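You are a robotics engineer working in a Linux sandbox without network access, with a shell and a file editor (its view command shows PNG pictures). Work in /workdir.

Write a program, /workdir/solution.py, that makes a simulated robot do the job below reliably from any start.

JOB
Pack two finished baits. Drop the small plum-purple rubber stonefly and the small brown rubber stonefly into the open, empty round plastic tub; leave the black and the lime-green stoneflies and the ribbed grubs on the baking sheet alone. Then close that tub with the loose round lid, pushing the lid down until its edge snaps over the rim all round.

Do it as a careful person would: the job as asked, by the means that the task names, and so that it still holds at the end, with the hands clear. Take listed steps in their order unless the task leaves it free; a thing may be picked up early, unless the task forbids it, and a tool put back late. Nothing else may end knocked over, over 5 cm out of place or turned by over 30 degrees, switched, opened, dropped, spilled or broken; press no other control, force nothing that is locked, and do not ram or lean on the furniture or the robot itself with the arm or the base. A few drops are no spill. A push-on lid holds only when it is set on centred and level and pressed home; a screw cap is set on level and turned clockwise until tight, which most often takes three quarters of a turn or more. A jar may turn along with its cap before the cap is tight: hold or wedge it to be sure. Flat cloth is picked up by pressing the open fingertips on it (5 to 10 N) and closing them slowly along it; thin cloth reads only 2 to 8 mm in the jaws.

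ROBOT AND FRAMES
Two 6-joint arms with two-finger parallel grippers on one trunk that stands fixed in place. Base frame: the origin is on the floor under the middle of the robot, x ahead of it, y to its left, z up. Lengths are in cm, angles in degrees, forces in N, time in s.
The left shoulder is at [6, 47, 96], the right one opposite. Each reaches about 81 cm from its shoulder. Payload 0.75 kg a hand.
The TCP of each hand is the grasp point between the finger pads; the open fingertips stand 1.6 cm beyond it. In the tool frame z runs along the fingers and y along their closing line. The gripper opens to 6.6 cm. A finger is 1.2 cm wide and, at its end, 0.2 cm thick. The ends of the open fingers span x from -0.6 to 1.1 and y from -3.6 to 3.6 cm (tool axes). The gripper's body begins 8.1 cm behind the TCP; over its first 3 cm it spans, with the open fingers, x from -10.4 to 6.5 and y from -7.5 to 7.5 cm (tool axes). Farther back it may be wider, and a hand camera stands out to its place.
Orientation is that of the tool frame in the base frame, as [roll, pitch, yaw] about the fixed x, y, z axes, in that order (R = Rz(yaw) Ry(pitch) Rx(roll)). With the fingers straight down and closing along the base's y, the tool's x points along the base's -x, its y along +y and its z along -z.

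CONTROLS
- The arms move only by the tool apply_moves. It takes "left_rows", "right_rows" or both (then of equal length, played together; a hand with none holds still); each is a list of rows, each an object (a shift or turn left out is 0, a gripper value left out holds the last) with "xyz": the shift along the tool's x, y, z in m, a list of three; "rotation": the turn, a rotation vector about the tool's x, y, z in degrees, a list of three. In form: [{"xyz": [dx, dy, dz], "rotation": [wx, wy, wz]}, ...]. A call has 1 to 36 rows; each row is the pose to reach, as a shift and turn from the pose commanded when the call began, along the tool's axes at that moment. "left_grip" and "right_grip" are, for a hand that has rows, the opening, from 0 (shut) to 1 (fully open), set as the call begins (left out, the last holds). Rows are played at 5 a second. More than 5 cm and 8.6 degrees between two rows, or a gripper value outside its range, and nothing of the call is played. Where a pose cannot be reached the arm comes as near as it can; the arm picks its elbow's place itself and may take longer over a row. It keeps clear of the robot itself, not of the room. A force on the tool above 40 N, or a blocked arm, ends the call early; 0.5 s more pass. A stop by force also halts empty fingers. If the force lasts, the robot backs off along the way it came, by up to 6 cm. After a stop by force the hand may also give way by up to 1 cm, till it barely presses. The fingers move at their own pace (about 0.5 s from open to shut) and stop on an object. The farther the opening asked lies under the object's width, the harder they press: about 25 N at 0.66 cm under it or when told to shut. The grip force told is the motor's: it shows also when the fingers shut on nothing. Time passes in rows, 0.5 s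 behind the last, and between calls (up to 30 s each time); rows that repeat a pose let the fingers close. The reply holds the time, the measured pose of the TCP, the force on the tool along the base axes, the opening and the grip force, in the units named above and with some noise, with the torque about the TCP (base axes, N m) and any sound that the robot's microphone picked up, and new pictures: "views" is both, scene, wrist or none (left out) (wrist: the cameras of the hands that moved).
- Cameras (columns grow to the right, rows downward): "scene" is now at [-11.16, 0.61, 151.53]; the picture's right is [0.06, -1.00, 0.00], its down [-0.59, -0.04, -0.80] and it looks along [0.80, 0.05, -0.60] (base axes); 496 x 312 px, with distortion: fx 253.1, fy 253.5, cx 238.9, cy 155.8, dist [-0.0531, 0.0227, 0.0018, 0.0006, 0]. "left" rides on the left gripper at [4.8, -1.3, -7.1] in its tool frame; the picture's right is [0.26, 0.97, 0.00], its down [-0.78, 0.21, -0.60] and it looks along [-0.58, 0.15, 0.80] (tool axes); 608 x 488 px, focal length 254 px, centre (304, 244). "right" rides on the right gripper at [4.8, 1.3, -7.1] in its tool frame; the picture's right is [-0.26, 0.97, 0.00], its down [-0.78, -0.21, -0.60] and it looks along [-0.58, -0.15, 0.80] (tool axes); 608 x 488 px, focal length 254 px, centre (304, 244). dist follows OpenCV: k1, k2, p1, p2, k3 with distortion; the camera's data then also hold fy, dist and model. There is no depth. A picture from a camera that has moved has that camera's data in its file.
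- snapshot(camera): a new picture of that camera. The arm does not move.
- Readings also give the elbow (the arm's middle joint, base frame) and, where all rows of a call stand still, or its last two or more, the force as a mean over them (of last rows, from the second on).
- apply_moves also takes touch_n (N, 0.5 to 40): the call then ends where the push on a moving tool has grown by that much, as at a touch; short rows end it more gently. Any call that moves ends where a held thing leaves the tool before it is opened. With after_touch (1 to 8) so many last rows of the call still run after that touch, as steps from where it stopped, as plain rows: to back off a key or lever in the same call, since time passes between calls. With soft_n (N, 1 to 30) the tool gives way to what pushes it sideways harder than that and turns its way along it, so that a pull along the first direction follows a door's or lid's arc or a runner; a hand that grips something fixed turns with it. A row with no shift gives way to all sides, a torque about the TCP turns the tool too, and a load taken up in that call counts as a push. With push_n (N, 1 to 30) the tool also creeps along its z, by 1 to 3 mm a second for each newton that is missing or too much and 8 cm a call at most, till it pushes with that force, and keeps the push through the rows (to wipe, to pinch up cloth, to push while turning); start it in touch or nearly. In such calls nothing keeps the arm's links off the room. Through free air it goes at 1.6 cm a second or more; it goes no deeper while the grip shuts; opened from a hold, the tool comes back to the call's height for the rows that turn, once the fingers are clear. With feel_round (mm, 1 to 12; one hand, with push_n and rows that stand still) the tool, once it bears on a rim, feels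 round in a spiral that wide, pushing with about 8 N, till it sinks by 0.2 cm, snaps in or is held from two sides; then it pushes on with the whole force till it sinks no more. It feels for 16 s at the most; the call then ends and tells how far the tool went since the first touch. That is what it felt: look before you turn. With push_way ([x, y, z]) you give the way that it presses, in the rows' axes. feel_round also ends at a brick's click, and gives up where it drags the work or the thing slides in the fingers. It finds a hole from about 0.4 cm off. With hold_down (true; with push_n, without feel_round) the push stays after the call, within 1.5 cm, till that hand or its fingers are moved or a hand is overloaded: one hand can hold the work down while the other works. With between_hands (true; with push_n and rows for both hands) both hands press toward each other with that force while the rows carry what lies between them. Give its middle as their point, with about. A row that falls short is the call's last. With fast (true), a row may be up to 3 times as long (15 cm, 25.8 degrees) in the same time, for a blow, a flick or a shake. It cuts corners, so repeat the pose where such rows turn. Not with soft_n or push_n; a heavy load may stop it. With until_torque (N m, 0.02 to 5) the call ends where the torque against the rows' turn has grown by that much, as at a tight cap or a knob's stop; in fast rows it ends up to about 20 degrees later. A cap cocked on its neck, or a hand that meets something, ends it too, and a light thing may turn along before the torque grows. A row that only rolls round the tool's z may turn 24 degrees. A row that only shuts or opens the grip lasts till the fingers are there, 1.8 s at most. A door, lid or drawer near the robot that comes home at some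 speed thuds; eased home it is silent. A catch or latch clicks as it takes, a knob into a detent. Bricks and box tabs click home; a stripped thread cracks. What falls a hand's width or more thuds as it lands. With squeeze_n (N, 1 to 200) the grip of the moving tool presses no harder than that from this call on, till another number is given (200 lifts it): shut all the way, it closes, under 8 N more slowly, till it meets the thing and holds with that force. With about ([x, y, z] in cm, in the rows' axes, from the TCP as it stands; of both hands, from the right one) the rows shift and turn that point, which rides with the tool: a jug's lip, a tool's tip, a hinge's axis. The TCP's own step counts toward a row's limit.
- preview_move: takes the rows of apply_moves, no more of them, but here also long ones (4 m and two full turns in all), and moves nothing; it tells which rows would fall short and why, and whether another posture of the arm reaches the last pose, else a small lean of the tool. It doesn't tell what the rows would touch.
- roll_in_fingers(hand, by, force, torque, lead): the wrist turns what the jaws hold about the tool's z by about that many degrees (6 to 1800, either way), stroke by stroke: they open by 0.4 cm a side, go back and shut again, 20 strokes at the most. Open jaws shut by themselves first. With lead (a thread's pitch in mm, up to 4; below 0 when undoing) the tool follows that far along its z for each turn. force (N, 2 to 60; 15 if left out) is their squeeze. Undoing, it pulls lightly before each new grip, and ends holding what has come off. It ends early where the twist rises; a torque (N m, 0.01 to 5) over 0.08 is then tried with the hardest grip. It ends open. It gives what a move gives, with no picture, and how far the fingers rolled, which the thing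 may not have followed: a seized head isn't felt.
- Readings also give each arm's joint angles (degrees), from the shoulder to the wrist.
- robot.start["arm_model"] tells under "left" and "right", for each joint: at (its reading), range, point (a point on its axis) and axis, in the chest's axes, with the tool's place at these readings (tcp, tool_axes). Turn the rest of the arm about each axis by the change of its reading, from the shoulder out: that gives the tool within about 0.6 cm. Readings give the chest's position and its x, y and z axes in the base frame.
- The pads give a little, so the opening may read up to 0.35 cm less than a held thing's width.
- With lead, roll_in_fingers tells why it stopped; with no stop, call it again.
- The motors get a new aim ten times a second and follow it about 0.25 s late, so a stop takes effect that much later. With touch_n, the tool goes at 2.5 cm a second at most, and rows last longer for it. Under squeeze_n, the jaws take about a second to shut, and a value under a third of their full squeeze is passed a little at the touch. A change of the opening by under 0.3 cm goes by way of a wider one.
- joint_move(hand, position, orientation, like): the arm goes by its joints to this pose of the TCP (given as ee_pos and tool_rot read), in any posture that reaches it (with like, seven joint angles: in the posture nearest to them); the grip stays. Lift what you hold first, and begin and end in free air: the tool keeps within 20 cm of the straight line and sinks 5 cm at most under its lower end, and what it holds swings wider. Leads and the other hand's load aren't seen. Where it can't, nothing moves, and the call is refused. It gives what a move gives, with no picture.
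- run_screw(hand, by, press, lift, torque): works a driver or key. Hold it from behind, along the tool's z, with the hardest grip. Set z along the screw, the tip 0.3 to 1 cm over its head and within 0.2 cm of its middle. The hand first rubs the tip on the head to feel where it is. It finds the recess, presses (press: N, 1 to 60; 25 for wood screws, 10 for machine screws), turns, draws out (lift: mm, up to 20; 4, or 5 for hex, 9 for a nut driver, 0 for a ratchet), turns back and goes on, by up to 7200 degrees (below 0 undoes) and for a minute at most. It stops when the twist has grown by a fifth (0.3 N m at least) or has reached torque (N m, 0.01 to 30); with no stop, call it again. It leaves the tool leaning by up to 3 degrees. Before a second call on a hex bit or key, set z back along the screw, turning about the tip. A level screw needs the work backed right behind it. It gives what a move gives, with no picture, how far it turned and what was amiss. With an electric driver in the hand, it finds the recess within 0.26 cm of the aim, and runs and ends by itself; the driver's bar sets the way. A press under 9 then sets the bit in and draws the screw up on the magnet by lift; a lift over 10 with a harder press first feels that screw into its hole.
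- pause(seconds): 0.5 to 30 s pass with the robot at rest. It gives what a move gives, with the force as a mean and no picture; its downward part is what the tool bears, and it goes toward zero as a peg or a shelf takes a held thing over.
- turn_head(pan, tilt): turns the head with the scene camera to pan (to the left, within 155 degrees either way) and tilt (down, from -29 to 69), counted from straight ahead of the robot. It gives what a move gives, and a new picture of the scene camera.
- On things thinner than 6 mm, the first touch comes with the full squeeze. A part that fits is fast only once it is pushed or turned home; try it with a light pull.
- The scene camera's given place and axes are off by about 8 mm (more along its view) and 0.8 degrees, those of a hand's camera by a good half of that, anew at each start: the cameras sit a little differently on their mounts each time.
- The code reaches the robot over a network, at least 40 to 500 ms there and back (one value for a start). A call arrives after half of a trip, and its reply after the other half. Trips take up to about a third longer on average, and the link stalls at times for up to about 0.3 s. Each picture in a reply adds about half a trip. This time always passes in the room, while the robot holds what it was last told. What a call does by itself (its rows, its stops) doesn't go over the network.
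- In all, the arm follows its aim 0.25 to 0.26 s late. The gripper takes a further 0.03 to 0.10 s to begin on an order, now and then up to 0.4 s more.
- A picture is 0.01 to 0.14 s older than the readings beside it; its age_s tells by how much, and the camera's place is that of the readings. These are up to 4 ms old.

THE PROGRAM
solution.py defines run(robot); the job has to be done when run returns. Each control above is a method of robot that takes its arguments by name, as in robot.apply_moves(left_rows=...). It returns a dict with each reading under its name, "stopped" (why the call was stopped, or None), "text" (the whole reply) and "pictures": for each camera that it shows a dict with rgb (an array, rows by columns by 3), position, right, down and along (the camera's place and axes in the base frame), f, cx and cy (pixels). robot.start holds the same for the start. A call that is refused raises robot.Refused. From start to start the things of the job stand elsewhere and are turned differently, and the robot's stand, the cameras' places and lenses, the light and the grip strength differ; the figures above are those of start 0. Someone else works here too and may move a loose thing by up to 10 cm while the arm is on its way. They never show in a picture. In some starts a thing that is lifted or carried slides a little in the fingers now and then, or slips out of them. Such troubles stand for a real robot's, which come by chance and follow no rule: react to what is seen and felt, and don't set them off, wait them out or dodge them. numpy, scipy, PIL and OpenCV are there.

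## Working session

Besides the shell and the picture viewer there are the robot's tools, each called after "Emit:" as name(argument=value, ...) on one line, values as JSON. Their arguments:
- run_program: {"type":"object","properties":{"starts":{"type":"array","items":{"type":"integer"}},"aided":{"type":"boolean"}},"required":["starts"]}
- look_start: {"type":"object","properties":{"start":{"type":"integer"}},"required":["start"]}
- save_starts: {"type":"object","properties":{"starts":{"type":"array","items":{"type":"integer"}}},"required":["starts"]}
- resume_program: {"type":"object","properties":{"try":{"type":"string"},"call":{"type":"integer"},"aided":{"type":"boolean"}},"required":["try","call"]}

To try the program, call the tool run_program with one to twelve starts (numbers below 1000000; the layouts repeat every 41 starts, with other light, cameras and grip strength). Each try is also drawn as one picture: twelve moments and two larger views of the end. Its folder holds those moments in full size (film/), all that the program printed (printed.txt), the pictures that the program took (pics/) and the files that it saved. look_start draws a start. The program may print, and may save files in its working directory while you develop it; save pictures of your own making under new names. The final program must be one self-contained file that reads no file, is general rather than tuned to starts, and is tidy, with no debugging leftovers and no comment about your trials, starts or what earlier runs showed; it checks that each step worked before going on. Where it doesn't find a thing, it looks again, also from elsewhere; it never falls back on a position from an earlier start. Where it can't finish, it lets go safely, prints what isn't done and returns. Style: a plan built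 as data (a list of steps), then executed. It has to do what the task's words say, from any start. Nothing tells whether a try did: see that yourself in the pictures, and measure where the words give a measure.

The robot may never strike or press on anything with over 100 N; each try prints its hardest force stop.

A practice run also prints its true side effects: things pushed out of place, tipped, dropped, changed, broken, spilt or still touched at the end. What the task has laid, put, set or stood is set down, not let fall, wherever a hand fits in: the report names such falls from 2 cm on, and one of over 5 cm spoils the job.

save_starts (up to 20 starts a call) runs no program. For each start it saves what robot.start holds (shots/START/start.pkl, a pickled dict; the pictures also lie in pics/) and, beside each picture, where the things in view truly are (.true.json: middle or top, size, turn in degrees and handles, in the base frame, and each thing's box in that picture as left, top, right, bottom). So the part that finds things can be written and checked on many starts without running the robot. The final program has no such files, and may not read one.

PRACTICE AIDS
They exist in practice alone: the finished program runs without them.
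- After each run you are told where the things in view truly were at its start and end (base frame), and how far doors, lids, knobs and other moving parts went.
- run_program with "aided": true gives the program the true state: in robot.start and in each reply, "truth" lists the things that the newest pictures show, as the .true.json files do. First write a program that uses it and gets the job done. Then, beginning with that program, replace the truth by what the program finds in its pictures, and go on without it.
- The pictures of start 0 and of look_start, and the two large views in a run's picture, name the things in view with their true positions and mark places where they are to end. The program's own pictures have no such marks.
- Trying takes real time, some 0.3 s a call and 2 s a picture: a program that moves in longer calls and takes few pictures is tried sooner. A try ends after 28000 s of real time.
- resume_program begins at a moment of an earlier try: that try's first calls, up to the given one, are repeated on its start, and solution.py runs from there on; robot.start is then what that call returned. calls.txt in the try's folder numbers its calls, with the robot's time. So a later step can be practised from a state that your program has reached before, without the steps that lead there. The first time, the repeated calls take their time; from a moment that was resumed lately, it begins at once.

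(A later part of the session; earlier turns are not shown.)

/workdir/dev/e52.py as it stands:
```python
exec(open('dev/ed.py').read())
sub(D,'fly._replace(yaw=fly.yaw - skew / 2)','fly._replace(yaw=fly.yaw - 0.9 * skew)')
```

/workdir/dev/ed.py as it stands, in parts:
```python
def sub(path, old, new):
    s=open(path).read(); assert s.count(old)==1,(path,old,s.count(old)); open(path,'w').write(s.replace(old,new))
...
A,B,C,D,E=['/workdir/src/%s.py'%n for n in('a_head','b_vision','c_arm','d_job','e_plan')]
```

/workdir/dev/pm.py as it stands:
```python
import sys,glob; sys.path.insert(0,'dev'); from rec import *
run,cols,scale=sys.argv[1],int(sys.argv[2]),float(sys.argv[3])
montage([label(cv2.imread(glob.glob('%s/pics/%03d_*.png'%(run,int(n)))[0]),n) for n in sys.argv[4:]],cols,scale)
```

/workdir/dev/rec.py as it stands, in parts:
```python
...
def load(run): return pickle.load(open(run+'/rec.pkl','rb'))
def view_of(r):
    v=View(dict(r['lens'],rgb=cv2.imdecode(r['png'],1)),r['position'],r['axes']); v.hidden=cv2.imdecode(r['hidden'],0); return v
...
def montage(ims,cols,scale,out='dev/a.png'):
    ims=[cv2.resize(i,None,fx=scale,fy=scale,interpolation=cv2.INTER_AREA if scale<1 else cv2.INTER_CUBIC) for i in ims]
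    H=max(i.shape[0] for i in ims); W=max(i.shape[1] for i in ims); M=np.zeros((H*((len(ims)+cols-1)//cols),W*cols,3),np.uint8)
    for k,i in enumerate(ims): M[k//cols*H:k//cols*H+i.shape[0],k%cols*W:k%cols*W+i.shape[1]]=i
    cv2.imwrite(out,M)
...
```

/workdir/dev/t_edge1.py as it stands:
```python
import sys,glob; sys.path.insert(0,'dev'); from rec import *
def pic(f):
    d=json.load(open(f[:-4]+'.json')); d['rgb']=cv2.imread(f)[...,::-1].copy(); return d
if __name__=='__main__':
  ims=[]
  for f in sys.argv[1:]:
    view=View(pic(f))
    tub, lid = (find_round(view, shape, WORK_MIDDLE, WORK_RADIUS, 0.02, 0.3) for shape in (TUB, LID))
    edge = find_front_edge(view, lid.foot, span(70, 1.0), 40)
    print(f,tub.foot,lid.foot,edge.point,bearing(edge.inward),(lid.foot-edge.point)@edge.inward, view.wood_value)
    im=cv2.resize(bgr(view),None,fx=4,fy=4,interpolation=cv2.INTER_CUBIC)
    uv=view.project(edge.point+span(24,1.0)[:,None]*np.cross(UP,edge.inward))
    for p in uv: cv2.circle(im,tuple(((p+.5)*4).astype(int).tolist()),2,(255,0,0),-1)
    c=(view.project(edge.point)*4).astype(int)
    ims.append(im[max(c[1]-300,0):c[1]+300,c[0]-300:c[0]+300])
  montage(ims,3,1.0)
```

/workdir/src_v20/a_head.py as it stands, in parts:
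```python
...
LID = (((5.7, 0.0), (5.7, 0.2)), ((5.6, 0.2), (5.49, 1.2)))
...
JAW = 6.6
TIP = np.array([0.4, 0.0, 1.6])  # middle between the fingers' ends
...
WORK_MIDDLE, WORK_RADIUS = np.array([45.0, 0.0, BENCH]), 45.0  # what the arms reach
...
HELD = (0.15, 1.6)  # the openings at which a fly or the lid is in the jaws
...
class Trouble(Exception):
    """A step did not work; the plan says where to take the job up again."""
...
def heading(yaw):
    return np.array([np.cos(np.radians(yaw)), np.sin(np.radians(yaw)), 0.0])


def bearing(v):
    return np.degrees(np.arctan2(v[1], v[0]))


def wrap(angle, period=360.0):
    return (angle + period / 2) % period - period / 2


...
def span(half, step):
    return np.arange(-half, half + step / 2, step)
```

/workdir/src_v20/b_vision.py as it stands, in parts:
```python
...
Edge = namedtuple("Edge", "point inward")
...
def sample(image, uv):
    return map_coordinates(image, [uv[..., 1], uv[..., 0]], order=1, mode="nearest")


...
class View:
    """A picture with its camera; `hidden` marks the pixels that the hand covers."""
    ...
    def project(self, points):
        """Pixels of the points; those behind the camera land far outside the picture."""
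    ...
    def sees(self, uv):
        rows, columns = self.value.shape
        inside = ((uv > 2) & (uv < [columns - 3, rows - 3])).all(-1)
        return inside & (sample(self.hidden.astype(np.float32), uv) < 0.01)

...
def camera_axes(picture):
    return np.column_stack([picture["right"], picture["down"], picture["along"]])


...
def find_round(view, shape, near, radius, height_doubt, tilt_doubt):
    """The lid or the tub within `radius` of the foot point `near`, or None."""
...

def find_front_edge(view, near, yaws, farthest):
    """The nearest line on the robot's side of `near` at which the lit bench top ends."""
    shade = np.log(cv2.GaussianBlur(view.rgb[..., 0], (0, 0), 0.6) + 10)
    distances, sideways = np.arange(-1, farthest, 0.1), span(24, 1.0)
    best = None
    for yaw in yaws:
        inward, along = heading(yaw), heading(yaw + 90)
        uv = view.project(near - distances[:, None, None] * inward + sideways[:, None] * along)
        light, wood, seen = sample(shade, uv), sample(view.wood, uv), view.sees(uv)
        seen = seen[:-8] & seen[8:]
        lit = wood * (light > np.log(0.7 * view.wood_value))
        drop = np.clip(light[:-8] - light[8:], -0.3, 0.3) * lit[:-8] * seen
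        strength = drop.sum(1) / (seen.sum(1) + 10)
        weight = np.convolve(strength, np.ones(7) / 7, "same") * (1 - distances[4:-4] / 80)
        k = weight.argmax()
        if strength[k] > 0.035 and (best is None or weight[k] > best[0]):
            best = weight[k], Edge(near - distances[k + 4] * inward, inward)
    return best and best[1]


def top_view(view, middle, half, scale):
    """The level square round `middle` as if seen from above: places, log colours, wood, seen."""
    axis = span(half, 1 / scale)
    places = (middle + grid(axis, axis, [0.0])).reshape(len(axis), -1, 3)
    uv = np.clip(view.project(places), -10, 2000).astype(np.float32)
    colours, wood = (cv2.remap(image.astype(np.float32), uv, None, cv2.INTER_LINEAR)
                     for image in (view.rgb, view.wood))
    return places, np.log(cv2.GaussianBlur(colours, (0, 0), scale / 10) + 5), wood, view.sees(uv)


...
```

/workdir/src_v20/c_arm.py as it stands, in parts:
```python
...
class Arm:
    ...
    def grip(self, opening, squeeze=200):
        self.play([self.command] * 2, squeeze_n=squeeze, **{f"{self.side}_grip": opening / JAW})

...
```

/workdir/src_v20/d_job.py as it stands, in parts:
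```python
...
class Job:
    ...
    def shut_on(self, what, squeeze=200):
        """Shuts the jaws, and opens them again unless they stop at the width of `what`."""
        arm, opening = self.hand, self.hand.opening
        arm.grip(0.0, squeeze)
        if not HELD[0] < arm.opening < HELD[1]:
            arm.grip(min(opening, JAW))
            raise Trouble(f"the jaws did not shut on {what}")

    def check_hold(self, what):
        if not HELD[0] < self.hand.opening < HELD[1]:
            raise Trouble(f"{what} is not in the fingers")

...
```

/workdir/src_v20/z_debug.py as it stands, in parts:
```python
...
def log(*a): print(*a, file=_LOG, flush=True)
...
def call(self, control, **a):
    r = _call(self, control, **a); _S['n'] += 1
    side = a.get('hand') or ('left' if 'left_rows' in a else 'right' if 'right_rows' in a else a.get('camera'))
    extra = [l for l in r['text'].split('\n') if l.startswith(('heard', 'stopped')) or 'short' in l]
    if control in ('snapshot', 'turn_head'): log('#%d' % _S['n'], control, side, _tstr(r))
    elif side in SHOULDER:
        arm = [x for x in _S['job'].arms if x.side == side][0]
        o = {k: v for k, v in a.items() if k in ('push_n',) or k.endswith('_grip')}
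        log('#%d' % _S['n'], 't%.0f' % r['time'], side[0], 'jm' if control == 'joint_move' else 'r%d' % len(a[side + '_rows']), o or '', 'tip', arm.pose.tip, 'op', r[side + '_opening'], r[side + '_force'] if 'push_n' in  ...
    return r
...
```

```bash
cd /workdir && cat > dev/mk_scenes.py <<'E'
import sys,glob; sys.path.insert(0,'dev'); from rec import *
from t_edge1 import pic
S={}
for run in sorted(glob.glob('runs/*')):
    s=int(run.split('start')[-1])
    if s in S: continue
    if os.path.exists(run+'/rec.pkl'):
        try: R=load(run)
        except Exception: continue
        for r in R:
            if r['f']=='find_front_edge' and r['lens'].get('dist') is not None:
                S[s]=(view_of(r).lens,r['args'][0]); break
    elif int(run[5:8])>=82:
        fs=sorted(glob.glob(run+'/pics/*_scene.png'))
        if len(fs)>1:
            p=pic(fs[1]); lid=find_round(View(p), LID, WORK_MIDDLE, WORK_RADIUS, 0.02, 0.3)
            if lid: S[s]=(p,lid.foot)
pickle.dump(S,open('dev/scenes.pkl','wb')); print(len(S))
E
time python3 dev/mk_scenes.py
cat > dev/t_edge2.py <<'E'
import sys,glob; sys.path.insert(0,'dev'); from rec import *
from scipy.signal import find_peaks
S=pickle.load(open('dev/scenes.pkl','rb'))
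def prof(view,near,yaw,farthest=40):
    shade = np.log(cv2.GaussianBlur(view.rgb[..., 0], (0, 0), 0.6) + 10)
    distances, sideways = np.arange(-1, farthest, 0.1), span(24, 1.0)
    inward, along = heading(yaw), heading(yaw + 90)
    uv = view.project(near - distances[:, None, None] * inward + sideways[:, None] * along)
    light, wood, seen = sample(shade, uv), sample(view.wood, uv), view.sees(uv)
    seen = seen[:-8] & seen[8:]
    lit = wood * (light > np.log(0.7 * view.wood_value))
    drop = np.clip(light[:-8] - light[8:], -0.3, 0.3) * lit[:-8] * seen
    strength = drop.sum(1) / (seen.sum(1) + 10)
    weight = np.convolve(strength, np.ones(7) / 7, "same") * (1 - distances[4:-4] / 80)
    return distances[4:-4],weight
for s in sorted(S,key=lambda s:(s%41,s)):
    p,near=S[s]; v=View(p)
    e=find_front_edge(v,near,span(70,1.0),40)
    y=bearing(e.inward)
    P=np.array([prof(v,near,y+k)[1] for k in range(-4,5)]).max(0); d=prof(v,near,y)[0]
    pk=find_peaks(P,height=0.02,distance=15)[0]
    print(s%41,s,'yaw %.0f d %.1f'%(y,(near-e.point)@e.inward),'wv %.0f'%v.wood_value,' '.join('%.1f:%.3f'%(d[k],P[k]) for k in pk))
E
time python3 dev/t_edge2.py
```

```text
164
0 0 yaw 46 d 16.2 wv 227 -0.3:0.026 16.2:0.181 20.4:0.027 22.4:0.062
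0 123 yaw 44 d 16.3 wv 215 -0.3:0.024 16.3:0.134 20.3:0.029 22.7:0.096 30.1:0.020 31.6:0.023
0 205 yaw 45 d 16.2 wv 226 -0.3:0.026 16.2:0.156 20.4:0.031 22.6:0.099 32.1:0.022
0 246 yaw 46 d 16.4 wv 211 -0.3:0.029 16.4:0.156 20.3:0.024 22.9:0.095
0 287 yaw 45 d 16.1 wv 211 -0.3:0.030 16.1:0.156 20.1:0.028 22.7:0.109 32.1:0.025
0 328 yaw 44 d 16.2 wv 223 -0.3:0.027 16.2:0.177 20.2:0.026 22.4:0.077
0 369 yaw 45 d 15.5 wv 220 -0.2:0.028 15.5:0.176 19.6:0.030 21.6:0.100
0 410 yaw 45 d 16.4 wv 230 -0.3:0.029 16.4:0.172 20.2:0.024 22.5:0.069
0 451 yaw 45 d 16.1 wv 198 -0.3:0.024 16.1:0.111 20.2:0.033 22.4:0.104 29.4:0.024 31.1:0.027
0 1025 yaw 44 d 22.5 wv 233 -0.3:0.022 16.0:0.086 20.3:0.031 22.5:0.120 30.6:0.035 32.3:0.031
1 1 yaw 0 d 16.4 wv 246 -0.3:0.029 16.4:0.196
1 124 yaw 0 d 16.9 wv 197 -0.2:0.029 1.3:0.028 16.9:0.193 23.8:0.047
1 206 yaw 0 d 17.0 wv 209 1.0:0.025 17.0:0.174 24.3:0.080 26.2:0.022
1 1026 yaw 0 d 17.0 wv 222 0.2:0.027 17.0:0.195 24.2:0.038
2 2 yaw 1 d 15.7 wv 223 15.7:0.168 22.1:0.023 23.6:0.075
2 43 yaw 0 d 17.7 wv 214 17.7:0.194
2 84 yaw -1 d 16.7 wv 254 16.7:0.179 24.9:0.049
2 125 yaw 0 d 15.9 wv 247 15.9:0.198 24.3:0.043
2 207 yaw 0 d 17.1 wv 207 17.1:0.187 25.3:0.046
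2 1027 yaw 1 d 15.7 wv 236 15.7:0.194 23.7:0.042
3 3 yaw -1 d 15.7 wv 209 15.7:0.173 22.7:0.098 24.7:0.026
3 85 yaw 1 d 17.3 wv 215 17.3:0.187 24.7:0.062
3 126 yaw 0 d 15.9 wv 226 15.9:0.196 23.1:0.069
3 208 yaw 0 d 15.9 wv 194 15.9:0.194 22.9:0.079
3 1028 yaw 0 d 17.1 wv 221 17.1:0.188 24.1:0.062
4 4 yaw 0 d 16.6 wv 205 -0.1:0.028 16.6:0.189 23.6:0.066 25.3:0.021
4 86 yaw -1 d 15.9 wv 228 15.9:0.186 22.8:0.072
4 127 yaw 0 d 16.0 wv 237 16.0:0.196 23.3:0.056
4 209 yaw 0 d 15.6 wv 212 15.6:0.199 22.6:0.063 24.3:0.021
4 1029 yaw 0 d 15.8 wv 230 15.8:0.197 22.7:0.052
5 5 yaw 0 d 17.0 wv 200 17.0:0.195 23.9:0.037
5 87 yaw 0 d 16.1 wv 213 16.1:0.195 23.3:0.080
5 128 yaw 0 d 15.6 wv 200 15.6:0.188 22.6:0.110
5 210 yaw 0 d 17.0 wv 207 17.0:0.188 24.4:0.088
5 1030 yaw 0 d 15.4 wv 238 15.4:0.190 22.3:0.089
6 6 yaw 0 d 15.9 wv 206 15.9:0.199 22.8:0.062
6 88 yaw 0 d 17.0 wv 178 17.0:0.172 24.3:0.068 26.1:0.022
6 129 yaw 1 d 15.8 wv 205 15.8:0.199
6 211 yaw 0 d 17.1 wv 192 17.1:0.191 24.5:0.073
6 1031 yaw -1 d 15.6 wv 206 15.6:0.185 22.6:0.079
7 7 yaw -1 d 17.0 wv 182 17.0:0.185 22.7:0.020 26.3:0.062
7 89 yaw -1 d 15.9 wv 211 15.9:0.197 24.4:0.056
7 130 yaw -1 d 15.9 wv 209 15.9:0.194 21.6:0.020 24.8:0.067
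7 253 yaw 1 d 16.6 wv 184 16.6:0.188 20.6:0.021 22.4:0.021 25.9:0.066
7 294 yaw 0 d 15.9 wv 180 15.9:0.197 24.7:0.032
7 1032 yaw 0 d 16.2 wv 213 16.2:0.188 19.9:0.024 21.6:0.022 25.6:0.084
8 8 yaw -1 d 16.9 wv 216 16.9:0.160 26.4:0.082
8 90 yaw -1 d 16.9 wv 181 16.9:0.152 24.1:0.024 26.2:0.088
8 131 yaw 0 d 17.3 wv 234 17.3:0.195 26.3:0.040
8 172 yaw 1 d 16.8 wv 196 16.8:0.151 22.9:0.023 24.4:0.024 26.1:0.089
8 254 yaw 0 d 15.9 wv 207 15.9:0.195 24.9:0.066
8 1033 yaw 0 d 16.8 wv 197 16.8:0.169 22.7:0.020 25.9:0.086
9 9 yaw 0 d 17.1 wv 203 17.1:0.193 25.4:0.043
9 91 yaw -1 d 16.6 wv 203 16.6:0.184 24.6:0.070
9 132 yaw 0 d 16.0 wv 227 16.0:0.152 24.4:0.082 26.1:0.022
9 173 yaw 1 d 15.8 wv 233 15.8:0.182 24.0:0.069
9 255 yaw 0 d 15.8 wv 253 15.8:0.193 24.0:0.046
9 296 yaw -1 d 15.9 wv 212 15.9:0.198
9 337 yaw 0 d 15.9 wv 219 15.9:0.198 23.5:0.025
9 378 yaw 1 d 16.6 wv 214 16.6:0.168 24.7:0.071
9 419 yaw -1 d 17.0 wv 191 17.0:0.195 25.5:0.042
9 460 yaw 0 d 17.2 wv 227 17.2:0.167 23.8:0.023 25.5:0.072
9 1034 yaw 0 d 17.0 wv 202 17.0:0.195 25.1:0.041
10 10 yaw 1 d 16.7 wv 212 16.7:0.114 22.0:0.024 24.9:0.078
10 92 yaw -1 d 16.1 wv 203 16.1:0.174 21.1:0.023 24.0:0.066
10 133 yaw 0 d 15.8 wv 201 15.8:0.188 19.3:0.022 21.1:0.026 24.2:0.072
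10 174 yaw -1 d 16.4 wv 172 16.4:0.170 21.6:0.021 24.4:0.058
10 256 yaw 0 d 16.1 wv 200 16.1:0.178 20.5:0.021 24.2:0.059
10 1035 yaw 1 d 16.7 wv 171 16.7:0.181 24.9:0.056
11 11 yaw 0 d 16.5 wv 200 16.5:0.188 23.5:0.078
11 93 yaw 0 d 17.3 wv 186 17.3:0.190 24.8:0.062
11 134 yaw 1 d 17.2 wv 231 17.2:0.192 24.4:0.041
11 216 yaw 0 d 16.9 wv 224 16.9:0.189 24.3:0.064 26.0:0.021
11 257 yaw 0 d 15.9 wv 229 15.9:0.195 22.8:0.060 24.5:0.020
11 1036 yaw 1 d 15.7 wv 211 15.7:0.191 22.5:0.078
12 12 yaw 0 d 17.4 wv 223 17.4:0.190 24.7:0.065
12 94 yaw 0 d 16.8 wv 209 16.8:0.196 23.9:0.025
12 135 yaw 1 d 16.0 wv 225 16.0:0.190 22.9:0.070
12 217 yaw 0 d 15.8 wv 216 15.8:0.183 23.0:0.074
12 258 yaw 0 d 15.9 wv 230 15.9:0.178 22.7:0.081 24.5:0.022
12 299 yaw -1 d 16.9 wv 213 16.9:0.190 24.1:0.068 25.8:0.022
13 13 yaw 0 d 15.7 wv 200 15.7:0.192 21.1:0.034 22.6:0.089
13 95 yaw -1 d 16.7 wv 211 16.7:0.189 21.5:0.022 24.3:0.066
13 136 yaw 0 d 16.0 wv 218 16.0:0.198 23.1:0.043
13 177 yaw 1 d 15.8 wv 193 15.8:0.189 20.1:0.026 22.9:0.078
13 259 yaw 0 d 15.9 wv 227 15.9:0.185 21.6:0.023 23.1:0.078
14 14 yaw -1 d 15.7 wv 192 15.7:0.196 22.4:0.038
14 96 yaw 0 d 15.9 wv 224 15.9:0.199 22.9:0.042
14 137 yaw 0 d 15.9 wv 230 15.9:0.197 22.9:0.027
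14 219 yaw -1 d 17.1 wv 205 17.1:0.189 24.4:0.070 26.2:0.022
14 260 yaw 0 d 16.1 wv 248 16.1:0.198
15 15 yaw 0 d 16.7 wv 212 16.7:0.183 24.8:0.043
15 97 yaw -1 d 16.4 wv 220 16.4:0.164 24.5:0.075
15 220 yaw -1 d 16.7 wv 177 16.7:0.195 24.2:0.026
15 261 yaw 0 d 16.7 wv 192 16.7:0.185 25.2:0.076
16 16 yaw 2 d 17.0 wv 193 17.0:0.192
16 98 yaw 0 d 16.8 wv 208 16.8:0.190 24.8:0.027 26.4:0.022
16 221 yaw 0 d 17.2 wv 237 17.2:0.192
16 262 yaw 0 d 17.4 wv 221 17.4:0.195
16 303 yaw -1 d 15.7 wv 219 15.7:0.191 23.6:0.039 25.4:0.028
17 17 yaw 0 d 16.9 wv 215 16.9:0.196
17 99 yaw 0 d 17.1 wv 211 17.1:0.161 24.5:0.090
17 222 yaw 0 d 17.1 wv 192 17.1:0.186 24.3:0.089
17 263 yaw 0 d 16.0 wv 222 16.0:0.199 23.3:0.040
18 18 yaw 1 d 17.1 wv 188 -0.3:0.024 17.1:0.178 25.6:0.063
18 100 yaw 0 d 16.4 wv 230 16.4:0.141 21.8:0.029 23.3:0.035 24.9:0.079
18 182 yaw 1 d 17.1 wv 197 -0.3:0.021 17.1:0.187 25.6:0.064
18 264 yaw 1 d 16.2 wv 229 16.2:0.196 24.5:0.052
18 305 yaw -1 d 16.1 wv 216 16.1:0.194 24.3:0.065
19 19 yaw 0 d 17.5 wv 191 17.5:0.184 25.1:0.053
19 101 yaw 0 d 15.9 wv 252 15.9:0.197
19 224 yaw -1 d 16.8 wv 204 16.8:0.190 23.8:0.078 25.6:0.020
19 265 yaw 0 d 16.9 wv 211 16.9:0.189 24.0:0.056
20 20 yaw 0 d 16.9 wv 206 -0.0:0.022 1.6:0.023 16.9:0.183 24.1:0.057 25.6:0.021
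20 102 yaw 0 d 17.0 wv 212 17.0:0.186 24.1:0.044
20 225 yaw 0 d 15.9 wv 239 -0.1:0.024 1.4:0.027 15.9:0.191
20 266 yaw 0 d 16.0 wv 227 -0.0:0.030 1.7:0.031 16.0:0.193
21 21 yaw 1 d 17.0 wv 207 17.0:0.192 21.4:0.021 24.2:0.068
21 103 yaw 0 d 17.0 wv 194 17.0:0.193 21.8:0.022 24.4:0.075
21 226 yaw 0 d 16.2 wv 211 16.2:0.198 23.1:0.058
21 267 yaw 0 d 16.9 wv 190 16.9:0.196 24.0:0.034
22 22 yaw -1 d 17.3 wv 209 -0.3:0.031 17.3:0.187 22.0:0.021 24.6:0.064 26.4:0.023
22 104 yaw 0 d 15.9 wv 213 -0.3:0.027 15.9:0.198 22.8:0.028 24.3:0.022
22 186 yaw -1 d 16.1 wv 212 -0.3:0.022 16.1:0.174 23.3:0.088 25.2:0.024
22 227 yaw 0 d 17.1 wv 229 -0.1:0.022 17.1:0.181 24.3:0.077
22 268 yaw 1 d 15.9 wv 188 -0.3:0.026 15.9:0.193 23.0:0.036 24.5:0.024
23 23 yaw 0 d 17.2 wv 225 17.2:0.182 21.4:0.022 24.4:0.076
23 105 yaw 0 d 16.4 wv 211 16.4:0.183 20.5:0.022 23.5:0.081
23 187 yaw 0 d 16.1 wv 185 16.1:0.168 20.7:0.023 23.0:0.089
23 269 yaw 1 d 16.0 wv 210 16.0:0.192 23.0:0.067
24 24 yaw 0 d 16.4 wv 204 16.4:0.192 23.8:0.047
24 106 yaw 0 d 17.0 wv 185 17.0:0.193 21.6:0.022 24.1:0.076
24 188 yaw 0 d 17.1 wv 209 17.1:0.194 24.4:0.061
24 270 yaw 0 d 16.0 wv 222 16.0:0.180 20.6:0.028 23.1:0.084
25 25 yaw 0 d 16.0 wv 199 16.0:0.172 23.0:0.114 25.0:0.022
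25 107 yaw 0 d 16.0 wv 189 16.0:0.193 22.9:0.033
25 230 yaw 0 d 15.9 wv 226 15.9:0.194 23.0:0.071
25 271 yaw 1 d 17.2 wv 210 17.2:0.194
26 26 yaw 0 d 17.1 wv 149 17.1:0.163 22.3:0.025 23.8:0.026 25.5:0.074
26 108 yaw 1 d 17.3 wv 194 17.3:0.188 25.8:0.058
26 231 yaw 0 d 16.9 wv 189 16.9:0.185 25.1:0.055
26 272 yaw 0 d 17.2 wv 213 17.2:0.186 25.4:0.062
27 27 yaw 1 d 17.0 wv 197 -0.2:0.029 17.0:0.185 25.2:0.049
27 109 yaw 0 d 16.9 wv 190 -0.3:0.027 16.9:0.186 25.1:0.046
27 232 yaw 0 d 15.9 wv 228 -0.2:0.028 15.9:0.147 21.0:0.022 24.1:0.074
27 273 yaw 0 d 17.5 wv 216 -0.1:0.030 17.5:0.194
28 28 yaw 0 d 16.2 wv 235 16.2:0.182 20.8:0.025 23.3:0.086
28 110 yaw 0 d 15.7 wv 195 15.7:0.195 22.7:0.064
28 192 yaw 0 d 16.3 wv 187 16.3:0.197 20.8:0.026 23.5:0.080
28 274 yaw 0 d 15.8 wv 205 15.8:0.185 20.4:0.029 22.9:0.085
29 29 yaw 0 d 16.1 wv 247 16.1:0.198 23.9:0.026
29 111 yaw 1 d 16.8 wv 218 16.8:0.194 24.9:0.038
29 234 yaw 0 d 16.1 wv 236 16.1:0.195 24.4:0.048
30 30 yaw 0 d 16.6 wv 196 16.6:0.156 22.0:0.020 25.0:0.062
31 31 yaw 1 d 17.6 wv 197 17.6:0.181 24.6:0.020 28.4:0.066
32 32 yaw -1 d 16.2 wv 238 16.2:0.194 24.5:0.047
33 33 yaw 1 d 15.8 wv 200 15.8:0.195 23.0:0.039 24.5:0.021
34 34 yaw 0 d 17.0 wv 198 -0.2:0.029 17.0:0.192 26.3:0.055
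35 35 yaw 1 d 15.8 wv 223 15.8:0.180 23.9:0.065
36 36 yaw 0 d 16.1 wv 200 16.1:0.197 23.4:0.037
37 37 yaw 1 d 17.0 wv 195 17.0:0.183 25.1:0.061
38 38 yaw -1 d 17.0 wv 233 17.0:0.111 26.5:0.098 36.6:0.023
39 39 yaw 0 d 15.7 wv 198 15.7:0.188 18.8:0.020 20.6:0.024 23.5:0.061
40 40 yaw 0 d 15.7 wv 190 15.7:0.191 22.5:0.068
real	0m18.487s
user	0m19.426s
sys	0m2.490s

real	2m28.865s
user	2m28.305s
sys	0m0.318s
```

```bash
cd /workdir && sed -n 48,75p runs/087_start1029/calls.txt | tr '\n' ';'; ls runs/087_start1029/film; python3 dev/pm.py runs/087_start1029 3 0.8 46 49 52 58 62 64 68 71 87
```

```text
48 95.4 s apply_moves;49 95.8 s snapshot;50 98.7 s apply_moves;51 99.1 s snapshot;52 104.5 s apply_moves;53 104.9 s snapshot;54 106.8 s apply_moves;55 109.1 s apply_moves;56 109.5 s snapshot;57 111.5 s apply_moves;58 114.9 s apply_moves;59 116.2 s apply_moves;60 119.1 s apply_moves;61 121.6 s apply_moves;62 122.7 s joint_move;63 124.6 s apply_moves;64 130.5 s apply_moves;65 131.9 s turn_head;66 138.6 s apply_moves;67 140.2 s apply_moves;68 140.6 s snapshot;69 145.5 s apply_moves;70 150.6 s apply_moves;71 151.0 s snapshot;72 154.8 s apply_moves;73 156.3 s apply_moves;74 158.4 s apply_moves;75 161.9 s apply_moves;00_0s.png
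01_15s.png
02_37s.png
03_61s.png
04_83s.png
05_99s.png
06_119s.png
07_140s.png
08_171s.png
09_223s.png
10_264s.png
11_307s.png
```

View /workdir/dev/a.png

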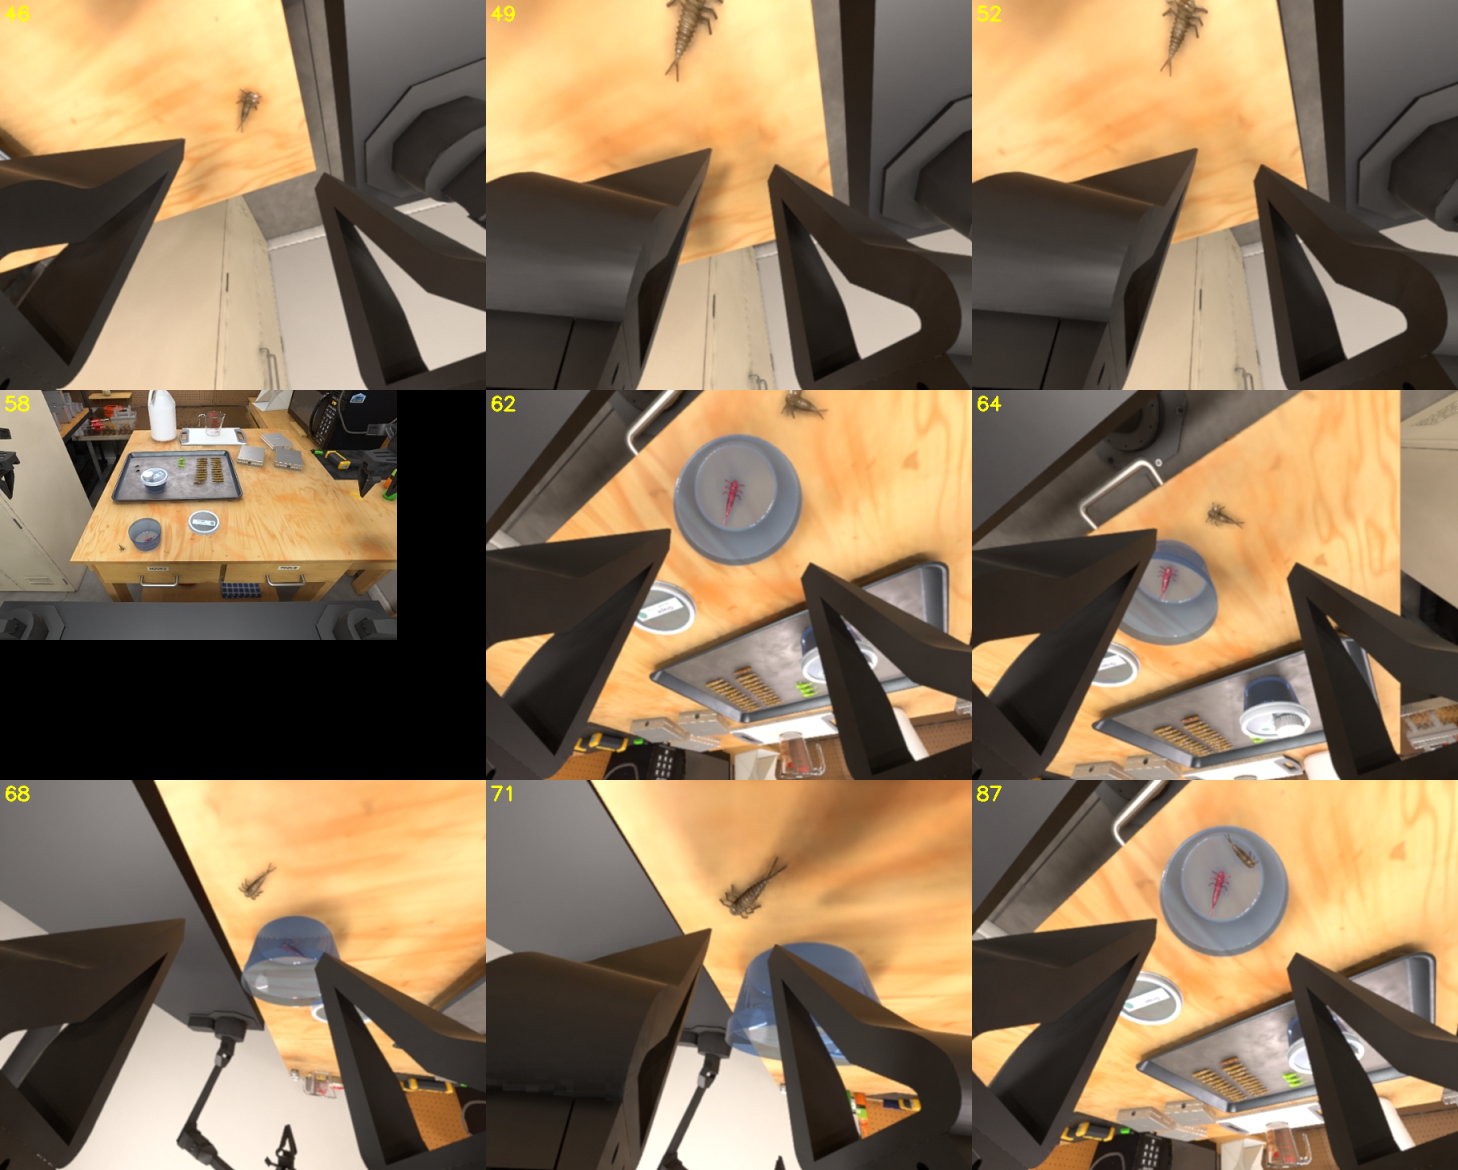

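```bash
cd /workdir && sed -n 30,72p runs/087_start1029/calls.txt | tr '\n' ';'; python3 - <<'E'
import sys; sys.path.insert(0,'dev'); from rec import *
ims=[cv2.imread('runs/087_start1029/film/%s.png'%n) for n in ('05_99s','06_119s','07_140s')]
ims.append(cv2.resize(cv2.imread('runs/087_start1029/pics/083_scene.png')[130:230,110:270],None,fx=4,fy=4,interpolation=cv2.INTER_CUBIC))
montage(ims,2,1.3)
E
```

```text
30 59.6 s apply_moves;31 61.3 s apply_moves;32 61.6 s snapshot;33 65.0 s apply_moves;34 65.4 s snapshot;35 70.9 s apply_moves;36 71.2 s snapshot;37 73.2 s apply_moves;38 75.4 s apply_moves;39 75.8 s snapshot;40 77.8 s apply_moves;41 78.1 s snapshot;42 80.1 s apply_moves;43 81.2 s joint_move;44 82.9 s apply_moves;45 86.2 s apply_moves;46 87.5 s turn_head;47 93.9 s apply_moves;48 95.4 s apply_moves;49 95.8 s snapshot;50 98.7 s apply_moves;51 99.1 s snapshot;52 104.5 s apply_moves;53 104.9 s snapshot;54 106.8 s apply_moves;55 109.1 s apply_moves;56 109.5 s snapshot;57 111.5 s apply_moves;58 114.9 s apply_moves;59 116.2 s apply_moves;60 119.1 s apply_moves;61 121.6 s apply_moves;62 122.7 s joint_move;63 124.6 s apply_moves;64 130.5 s apply_moves;65 131.9 s turn_head;66 138.6 s apply_moves;67 140.2 s apply_moves;68 140.6 s snapshot;69 145.5 s apply_moves;70 150.6 s apply_moves;71 151.0 s snapshot;72 154.8 s apply_moves;
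```

View /workdir/dev/a.png

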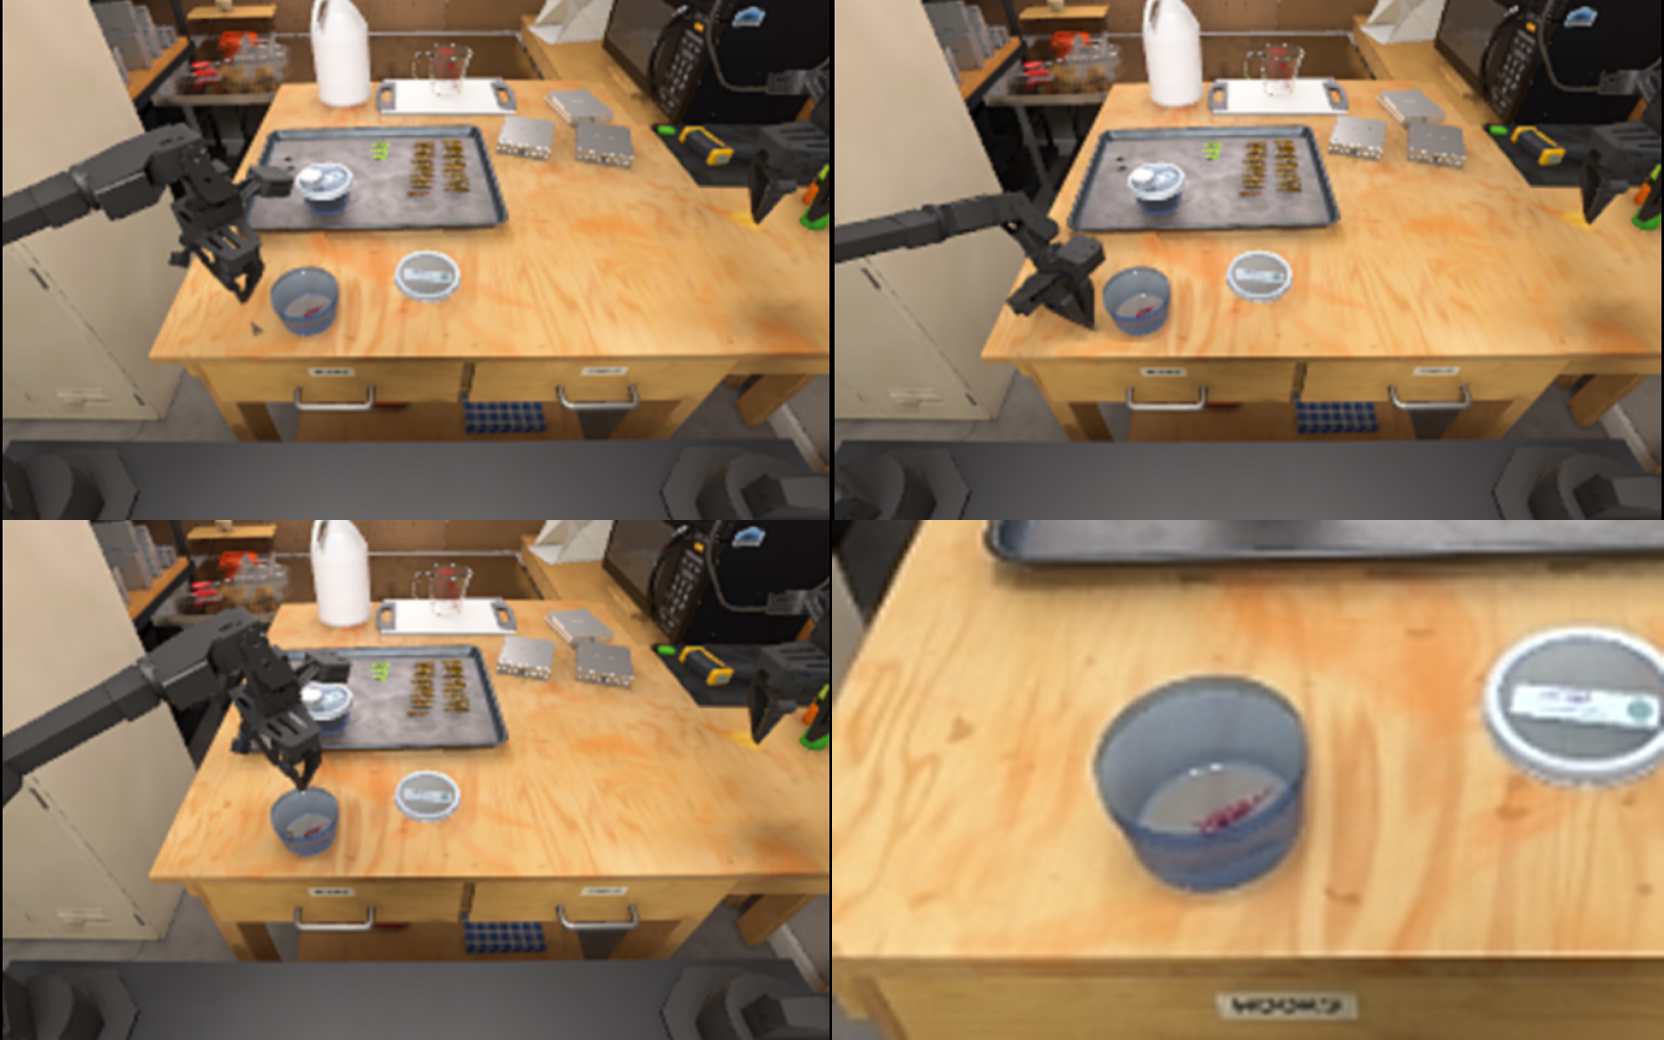

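```bash
cd /workdir && cat runs/082_start40/printed.txt | head; sed -n 36,75p runs/082_start40/calls.txt | tr '\n' ';'; echo; ls runs/082_start40/pics/*.png | head -24 | xargs -n1 basename | tr '\n' ' '; python3 - <<'E'
import sys,glob; sys.path.insert(0,'dev'); from rec import *
for f in sorted(glob.glob('runs/082_start40/pics/*.json'))[3:22]:
    d=json.load(open(f))
    if 'scene' in f: continue
    s=1 if 'left' in f else -1
    C=np.column_stack([[.26*s,.97,0],[-.78,.21*s,-.6],[-.58,.15*s,.8]])
    A=camera_axes(d)@np.linalg.inv(C)
    tip=d['position']+A@(TIP-np.array([4.8,-1.3*s,-7.1]))
    print(f[-14:],tip,A[:,2])
E
cat dev/t_slip.py
```

```text
pick up the brown stonefly: the brown stonefly is no longer where it was
drop the brown stonefly: the left arm was stopped: stopped in row 4 (left hand): the held thing left the tool; the commanded pose is now the measured one
pick up the brown stonefly: the brown stonefly is no longer where it was
pick up the brown stonefly: the brown stonefly is not to be seen
pick up the brown stonefly: the brown stonefly is not to be seen
pick up the brown stonefly: the brown stonefly is not to be seen
pick up the brown stonefly: the brown stonefly is not to be seen
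pick up the brown stonefly: the brown stonefly is not to be seen
not done: pick up the brown stonefly, drop the brown stonefly, slide the lid near the edge, slide the lid over the edge, pinch the lid, hook the lid on the tub, let the lid down, look at the lid, level the lid, keep the tub in its place, press the lid home
36 65.9 s snapshot;37 67.4 s apply_moves;38 69.4 s apply_moves;39 69.5 s snapshot;40 71.3 s apply_moves;41 71.4 s snapshot;42 73.2 s apply_moves;43 74.0 s joint_move;44 75.4 s apply_moves;45 80.4 s apply_moves;46 81.7 s turn_head;47 87.5 s apply_moves;48 89.5 s apply_moves;49 89.6 s snapshot;50 92.8 s apply_moves;51 92.9 s snapshot;52 97.2 s apply_moves;53 97.3 s snapshot;54 98.7 s apply_moves;55 100.7 s apply_moves;56 100.8 s snapshot;57 102.3 s apply_moves;58 105.5 s apply_moves;59 106.7 s apply_moves;60 109.0 s apply_moves;61 110.2 s apply_moves;62 111.2 s apply_moves;63 112.0 s joint_move;64 114.0 s apply_moves;65 115.4 s apply_moves;66 118.6 s apply_moves;67 119.6 s turn_head;68 125.7 s apply_moves;69 127.9 s apply_moves;70 128.0 s snapshot;71 130.7 s apply_moves;72 130.8 s snapshot;73 134.3 s apply_moves;74 134.4 s snapshot;75 137.2 s apply_moves;
000_left.png 000_right.png 000_scene.png 006_scene.png 009_left.png 011_left.png 014_left.png 017_left.png 030_left.png 040_left.png 042_left.png 045_left.png 049_left.png 051_left.png 058_scene.png 062_left.png 065_left.png 067_left.png 071_left.png 085_scene.png 089_left.png 091_left.png 093_left.png 096_left.png /009_left.json [ 40.02  14.21 107.75] [ 0.13 -0.12 -0.98]
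/011_left.json [ 41.17  32.83 104.97] [ 0.    0.01 -1.  ]
/014_left.json [ 42.36  34.05 104.93] [-0.01  0.01 -1.  ]
/017_left.json [42.52 33.77 97.  ] [ 0.  0. -1.]
/030_left.json [ 41.4   14.96 107.57] [ 0.13 -0.11 -0.99]
/040_left.json [ 41.64  14.7  107.62] [ 0.13 -0.11 -0.99]
/042_left.json [ 48.43  25.03 104.86] [ 0.08 -0.03 -1.  ]
/045_left.json [ 50.59  26.87 104.62] [-0.09 -0.25 -0.97]
/049_left.json [49.74 24.15 96.99] [-0.08 -0.24 -0.97]
/051_left.json [49.97 24.67 99.65] [-0.08 -0.24 -0.97]
/062_left.json [ 40.12  14.23 107.72] [ 0.13 -0.12 -0.98]
/065_left.json [ 43.63  32.1  105.15] [ 0.    0.01 -1.  ]
/067_left.json [ 44.65  32.99 104.96] [-0.01  0.   -1.  ]
/071_left.json [44.66 33.04 96.96] [-0.  0. -1.]
/089_left.json [ 39.91  14.38 108.48] [ 0.15 -0.12 -0.98]
/091_left.json [ 40.27  25.76 105.64] [ 0.01 -0.01 -1.  ]
import sys,glob,re,os,numpy as np
for pre in sys.argv[1:]:
  for run in sorted(glob.glob('runs/'+pre+'*')):
    if not os.path.exists(run+'/log.txt'): continue
    sq=re.search(r'FLY_SQUEEZE = .*, (\d+)',open(run+'/solution.py').read()); sq=sq and sq[1]
    kind=None; ev=None; tip=None
    for l in open(run+'/log.txt'):
        m=re.match(r'== (pick up|drop) the (..)',l)
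        if m: kind=m[2]
        elif l.startswith('== slide'): kind=None
        m=re.match(r'#(\d+).* tip \[([^\]]*)\]',l)
        if m: tip=np.array(m[2].split(),float); n=m[1]
        if kind and l.startswith('!!') and ('left the tool' in l or 'not in the fingers' in l or 'did not shut' in l): ev=(kind,tip,n,'miss' if 'did not' in l else 'slip')
        if ev and ('turn_head' in l or 'snapshot' in l):
            m=re.search(ev[0]+r'\[([^\]]*)\]',l)
            if m:
                p=np.array(eval(m[1])); print(run[5:],ev[2],ev[3],'sq',sq,'from',ev[1].round(0),'to',p,'d %.1f'%np.hypot(*(p-ev[1])[:2])); ev=None
    if ev: print(run[5:],ev,'never seen')
```

```bash
cd /workdir && cat dev/ed.py; cat > dev/e53.py <<'E'
exec(open('dev/ed.py').read())
s=open(B).read()
i=s.index('def find_front_edge'); j=s.index('def top_view')
s=s[:i]+'''def edge_strengths(view, shade, near, yaw, distances):
    """How clearly lit wood ends along the lines across `yaw`, at `distances` before `near`."""
    uv = view.project(near - distances[:, None, None] * heading(yaw)
                      + span(24, 1.0)[:, None] * heading(yaw + 90))
    light, wood, seen = sample(shade, uv), sample(view.wood, uv), view.sees(uv)
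    seen = seen[:-8] & seen[8:]
    lit = wood * (light > np.log(0.7 * view.wood_value))
    drop = np.clip(light[:-8] - light[8:], -0.3, 0.3) * lit[:-8] * seen
    return np.pad(np.convolve(drop.sum(1) / (seen.sum(1) + 10), np.ones(7) / 7, "same"), 4)


def find_front_edge(view, near, yaws, farthest):
    """The line on the robot's side of `near` at which the bench top ends, or None.

    Of parallel lines it is the nearest: the drawers' lower edge may stand out more clearly.
    """
    shade = np.log(cv2.GaussianBlur(view.rgb[..., 0], (0, 0), 0.6) + 10)
    distances = np.arange(-1, farthest, 0.1)
    strengths = np.array([edge_strengths(view, shade, near, yaw, distances) for yaw in yaws])
    if strengths.max() < 0.035:
        return None
    parallel = abs(yaws - yaws[strengths.max(1).argmax()]) < 3.5
    first = distances[(strengths[parallel].max(0) > strengths.max() / 3).argmax()]
    strengths *= parallel[:, None] & (distances < first + 3)
    row, column = np.unravel_index(strengths.argmax(), strengths.shape)
    return Edge(near - distances[column] * heading(yaws[row]), heading(yaws[row]))


'''+s[j:]
open(B,'w').write(s)
sub(D,'''        arm.grip(0.0, squeeze)
        if not HELD[0] < arm.opening < HELD[1]:
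            arm.grip(min(opening, JAW))
            raise Trouble(f"the jaws did not shut on {what}")
''','''        try:
            arm.grip(0.0, squeeze)
            self.check_hold(what)
        except Trouble:
            arm.grip(min(opening, JAW))
            raise
''')
sub('src/z_debug.py',"r[side + '_force'] if 'push_n' in a else ''","r[side + '_force']")
E
python3 dev/e53.py
cat > dev/t_edge3.py <<'E'
import sys,glob; sys.path.insert(0,'dev'); from rec import *
if sys.argv[1]=='scene':
  S=pickle.load(open('dev/scenes.pkl','rb')); D=[]
  for s in sorted(S,key=lambda s:(s%41,s)):
    p,near=S[s]; v=View(p)
    e=find_front_edge(v,near,span(70,1.0),40); y=bearing(e.inward); d=(near-e.point)@e.inward; D.append(d)
    if not 15.2<d<17.9 or abs(wrap(y,45))>2.1: print(s,y,d)
  print(len(D),min(D),max(D))
else:
  n=0
  for run in sorted(glob.glob('runs/*'))[60:]:
    try: R=load(run)
    except Exception: continue
    first=True
    for r in R:
        if r['f']=='find_front_edge' and r['out']:
            sc=r['lens'].get('dist') is not None
            if sc and first: first=False; continue
            e0=Edge(*r['out']); e=find_front_edge(view_of(r),*r['args']); near=r['args'][0]; n+=1
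            d0=(near-e0.point)@e0.inward
            if e is None or abs((near-e.point)@e.inward-d0)>0.25: print(run,r['n'],sc,'%.1f'%d0,e and '%.1f'%((near-e.point)@e.inward))
  print(n)
E
(time python3 dev/t_edge3.py scene) > dev/o1.txt 2>&1 & (time python3 dev/t_edge3.py hand) > dev/o2.txt 2>&1; wait; cat dev/o1.txt dev/o2.txt
```

```text
def sub(path, old, new):
    s=open(path).read(); assert s.count(old)==1,(path,old,s.count(old)); open(path,'w').write(s.replace(old,new))
def cut(path, start, end, new):
    s=open(path).read(); assert s.count(start)==1,(start,s.count(start)); i=s.index(start); j=s.index(end,i+1) if end else len(s)
    open(path,'w').write(s[:i]+new+s[j:])
A,B,C,D,E=['/workdir/src/%s.py'%n for n in('a_head','b_vision','c_arm','d_job','e_plan')]
10 29.000000000000004 37.19999999999998
164 15.399999999999995 37.19999999999998

real	2m5.709s
user	2m2.379s
sys	0m0.219s
runs/055_start22 197 True 33.2 None
runs/055_start22 202 True 26.8 None
runs/055_start22 207 True 26.6 None
runs/055_start22 212 True 26.9 None
runs/055_start22 223 True 33.0 None
495

real	2m39.478s
user	2m30.045s
sys	0m3.103s
```

```bash
cd /workdir && cat > dev/t_edge4.py <<'E'
import sys,glob; sys.path.insert(0,'dev'); from rec import *
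S=pickle.load(open('dev/scenes.pkl','rb')); M={}
keys=sorted(S)[int(sys.argv[1])::2]
for s in keys:
    p,near=S[s]; v=View(p)
    shade = np.log(cv2.GaussianBlur(v.rgb[..., 0], (0, 0), 0.6) + 10)
    M[s]=np.array([edge_strengths(v, shade, near, yaw, np.arange(-1,40,.1)) for yaw in span(70,1.0)]).astype(np.float32)
pickle.dump(M,open('dev/maps%s.pkl'%sys.argv[1],'wb'))
E
python3 dev/t_edge4.py 0 & python3 dev/t_edge4.py 1; wait
cat > dev/t_edge5.py <<'E'
import sys,glob; sys.path.insert(0,'dev'); from rec import *
from scipy.ndimage import maximum_filter
M={**pickle.load(open('dev/maps0.pkl','rb')),**pickle.load(open('dev/maps1.pkl','rb'))}
S=pickle.load(open('dev/scenes.pkl','rb'))
d=np.arange(-1,40,.1); Y=span(70,1.0); out=[]
for s,m in M.items():
    ty=45 if s%41==0 else 0
    t=m[abs(Y-ty)<3][:,(d>15)&(d<18)].max()
    pk=np.argwhere((m==maximum_filter(m,(11,31)))&(m>0.03))
    near=[(m[i,j],Y[i],d[j]) for i,j in pk if d[j]<15]
    far=[(m[i,j],Y[i],d[j]) for i,j in pk if d[j]>15 and abs(Y[i]-ty)>3]
    out.append((s,t,max(near,default=(0,0,0)),max(far,default=(0,0,0))))
print('nearer'); [print(o[0],'%.3f'%o[1],np.round(o[2],3).tolist()) for o in sorted(out,key=lambda o:-o[2][0]/o[1])[:8]]
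print('far oblique'); [print(o[0],'%.3f'%o[1],np.round(o[3],3).tolist()) for o in sorted(out,key=lambda o:-o[3][0]/o[1])[:8]]
p,near=S[10]; v=View(p); im=cv2.resize(bgr(v),None,fx=2,fy=2)
for q in v.project(near-37.2*heading(29)+span(24,1.0)[:,None]*heading(119)): cv2.circle(im,tuple(((q+.5)*2).astype(int).tolist()),2,(255,0,0),-1)
cv2.imwrite('dev/a.png',im)
E
python3 dev/t_edge5.py
```

```text
nearer
10 0.144 [0.06, 50.0, 14.3]
38 0.142 [0.051, 60.0, 13.0]
1025 0.108 [0.033, -57.0, 12.3]
100 0.177 [0.05, 57.0, 13.1]
174 0.214 [0.059, 49.0, 14.0]
451 0.139 [0.038, -55.0, 12.4]
92 0.218 [0.059, 49.0, 13.8]
256 0.222 [0.059, 50.0, 13.9]
far oblique
1025 0.108 [0.156, 62.0, 28.4]
10 0.144 [0.145, 29.0, 37.2]
100 0.177 [0.105, 32.0, 38.7]
92 0.218 [0.127, 28.0, 36.0]
451 0.139 [0.079, 61.0, 28.0]
133 0.235 [0.133, 29.0, 36.1]
174 0.214 [0.119, 27.0, 36.5]
39 0.234 [0.108, 28.0, 35.4]
```

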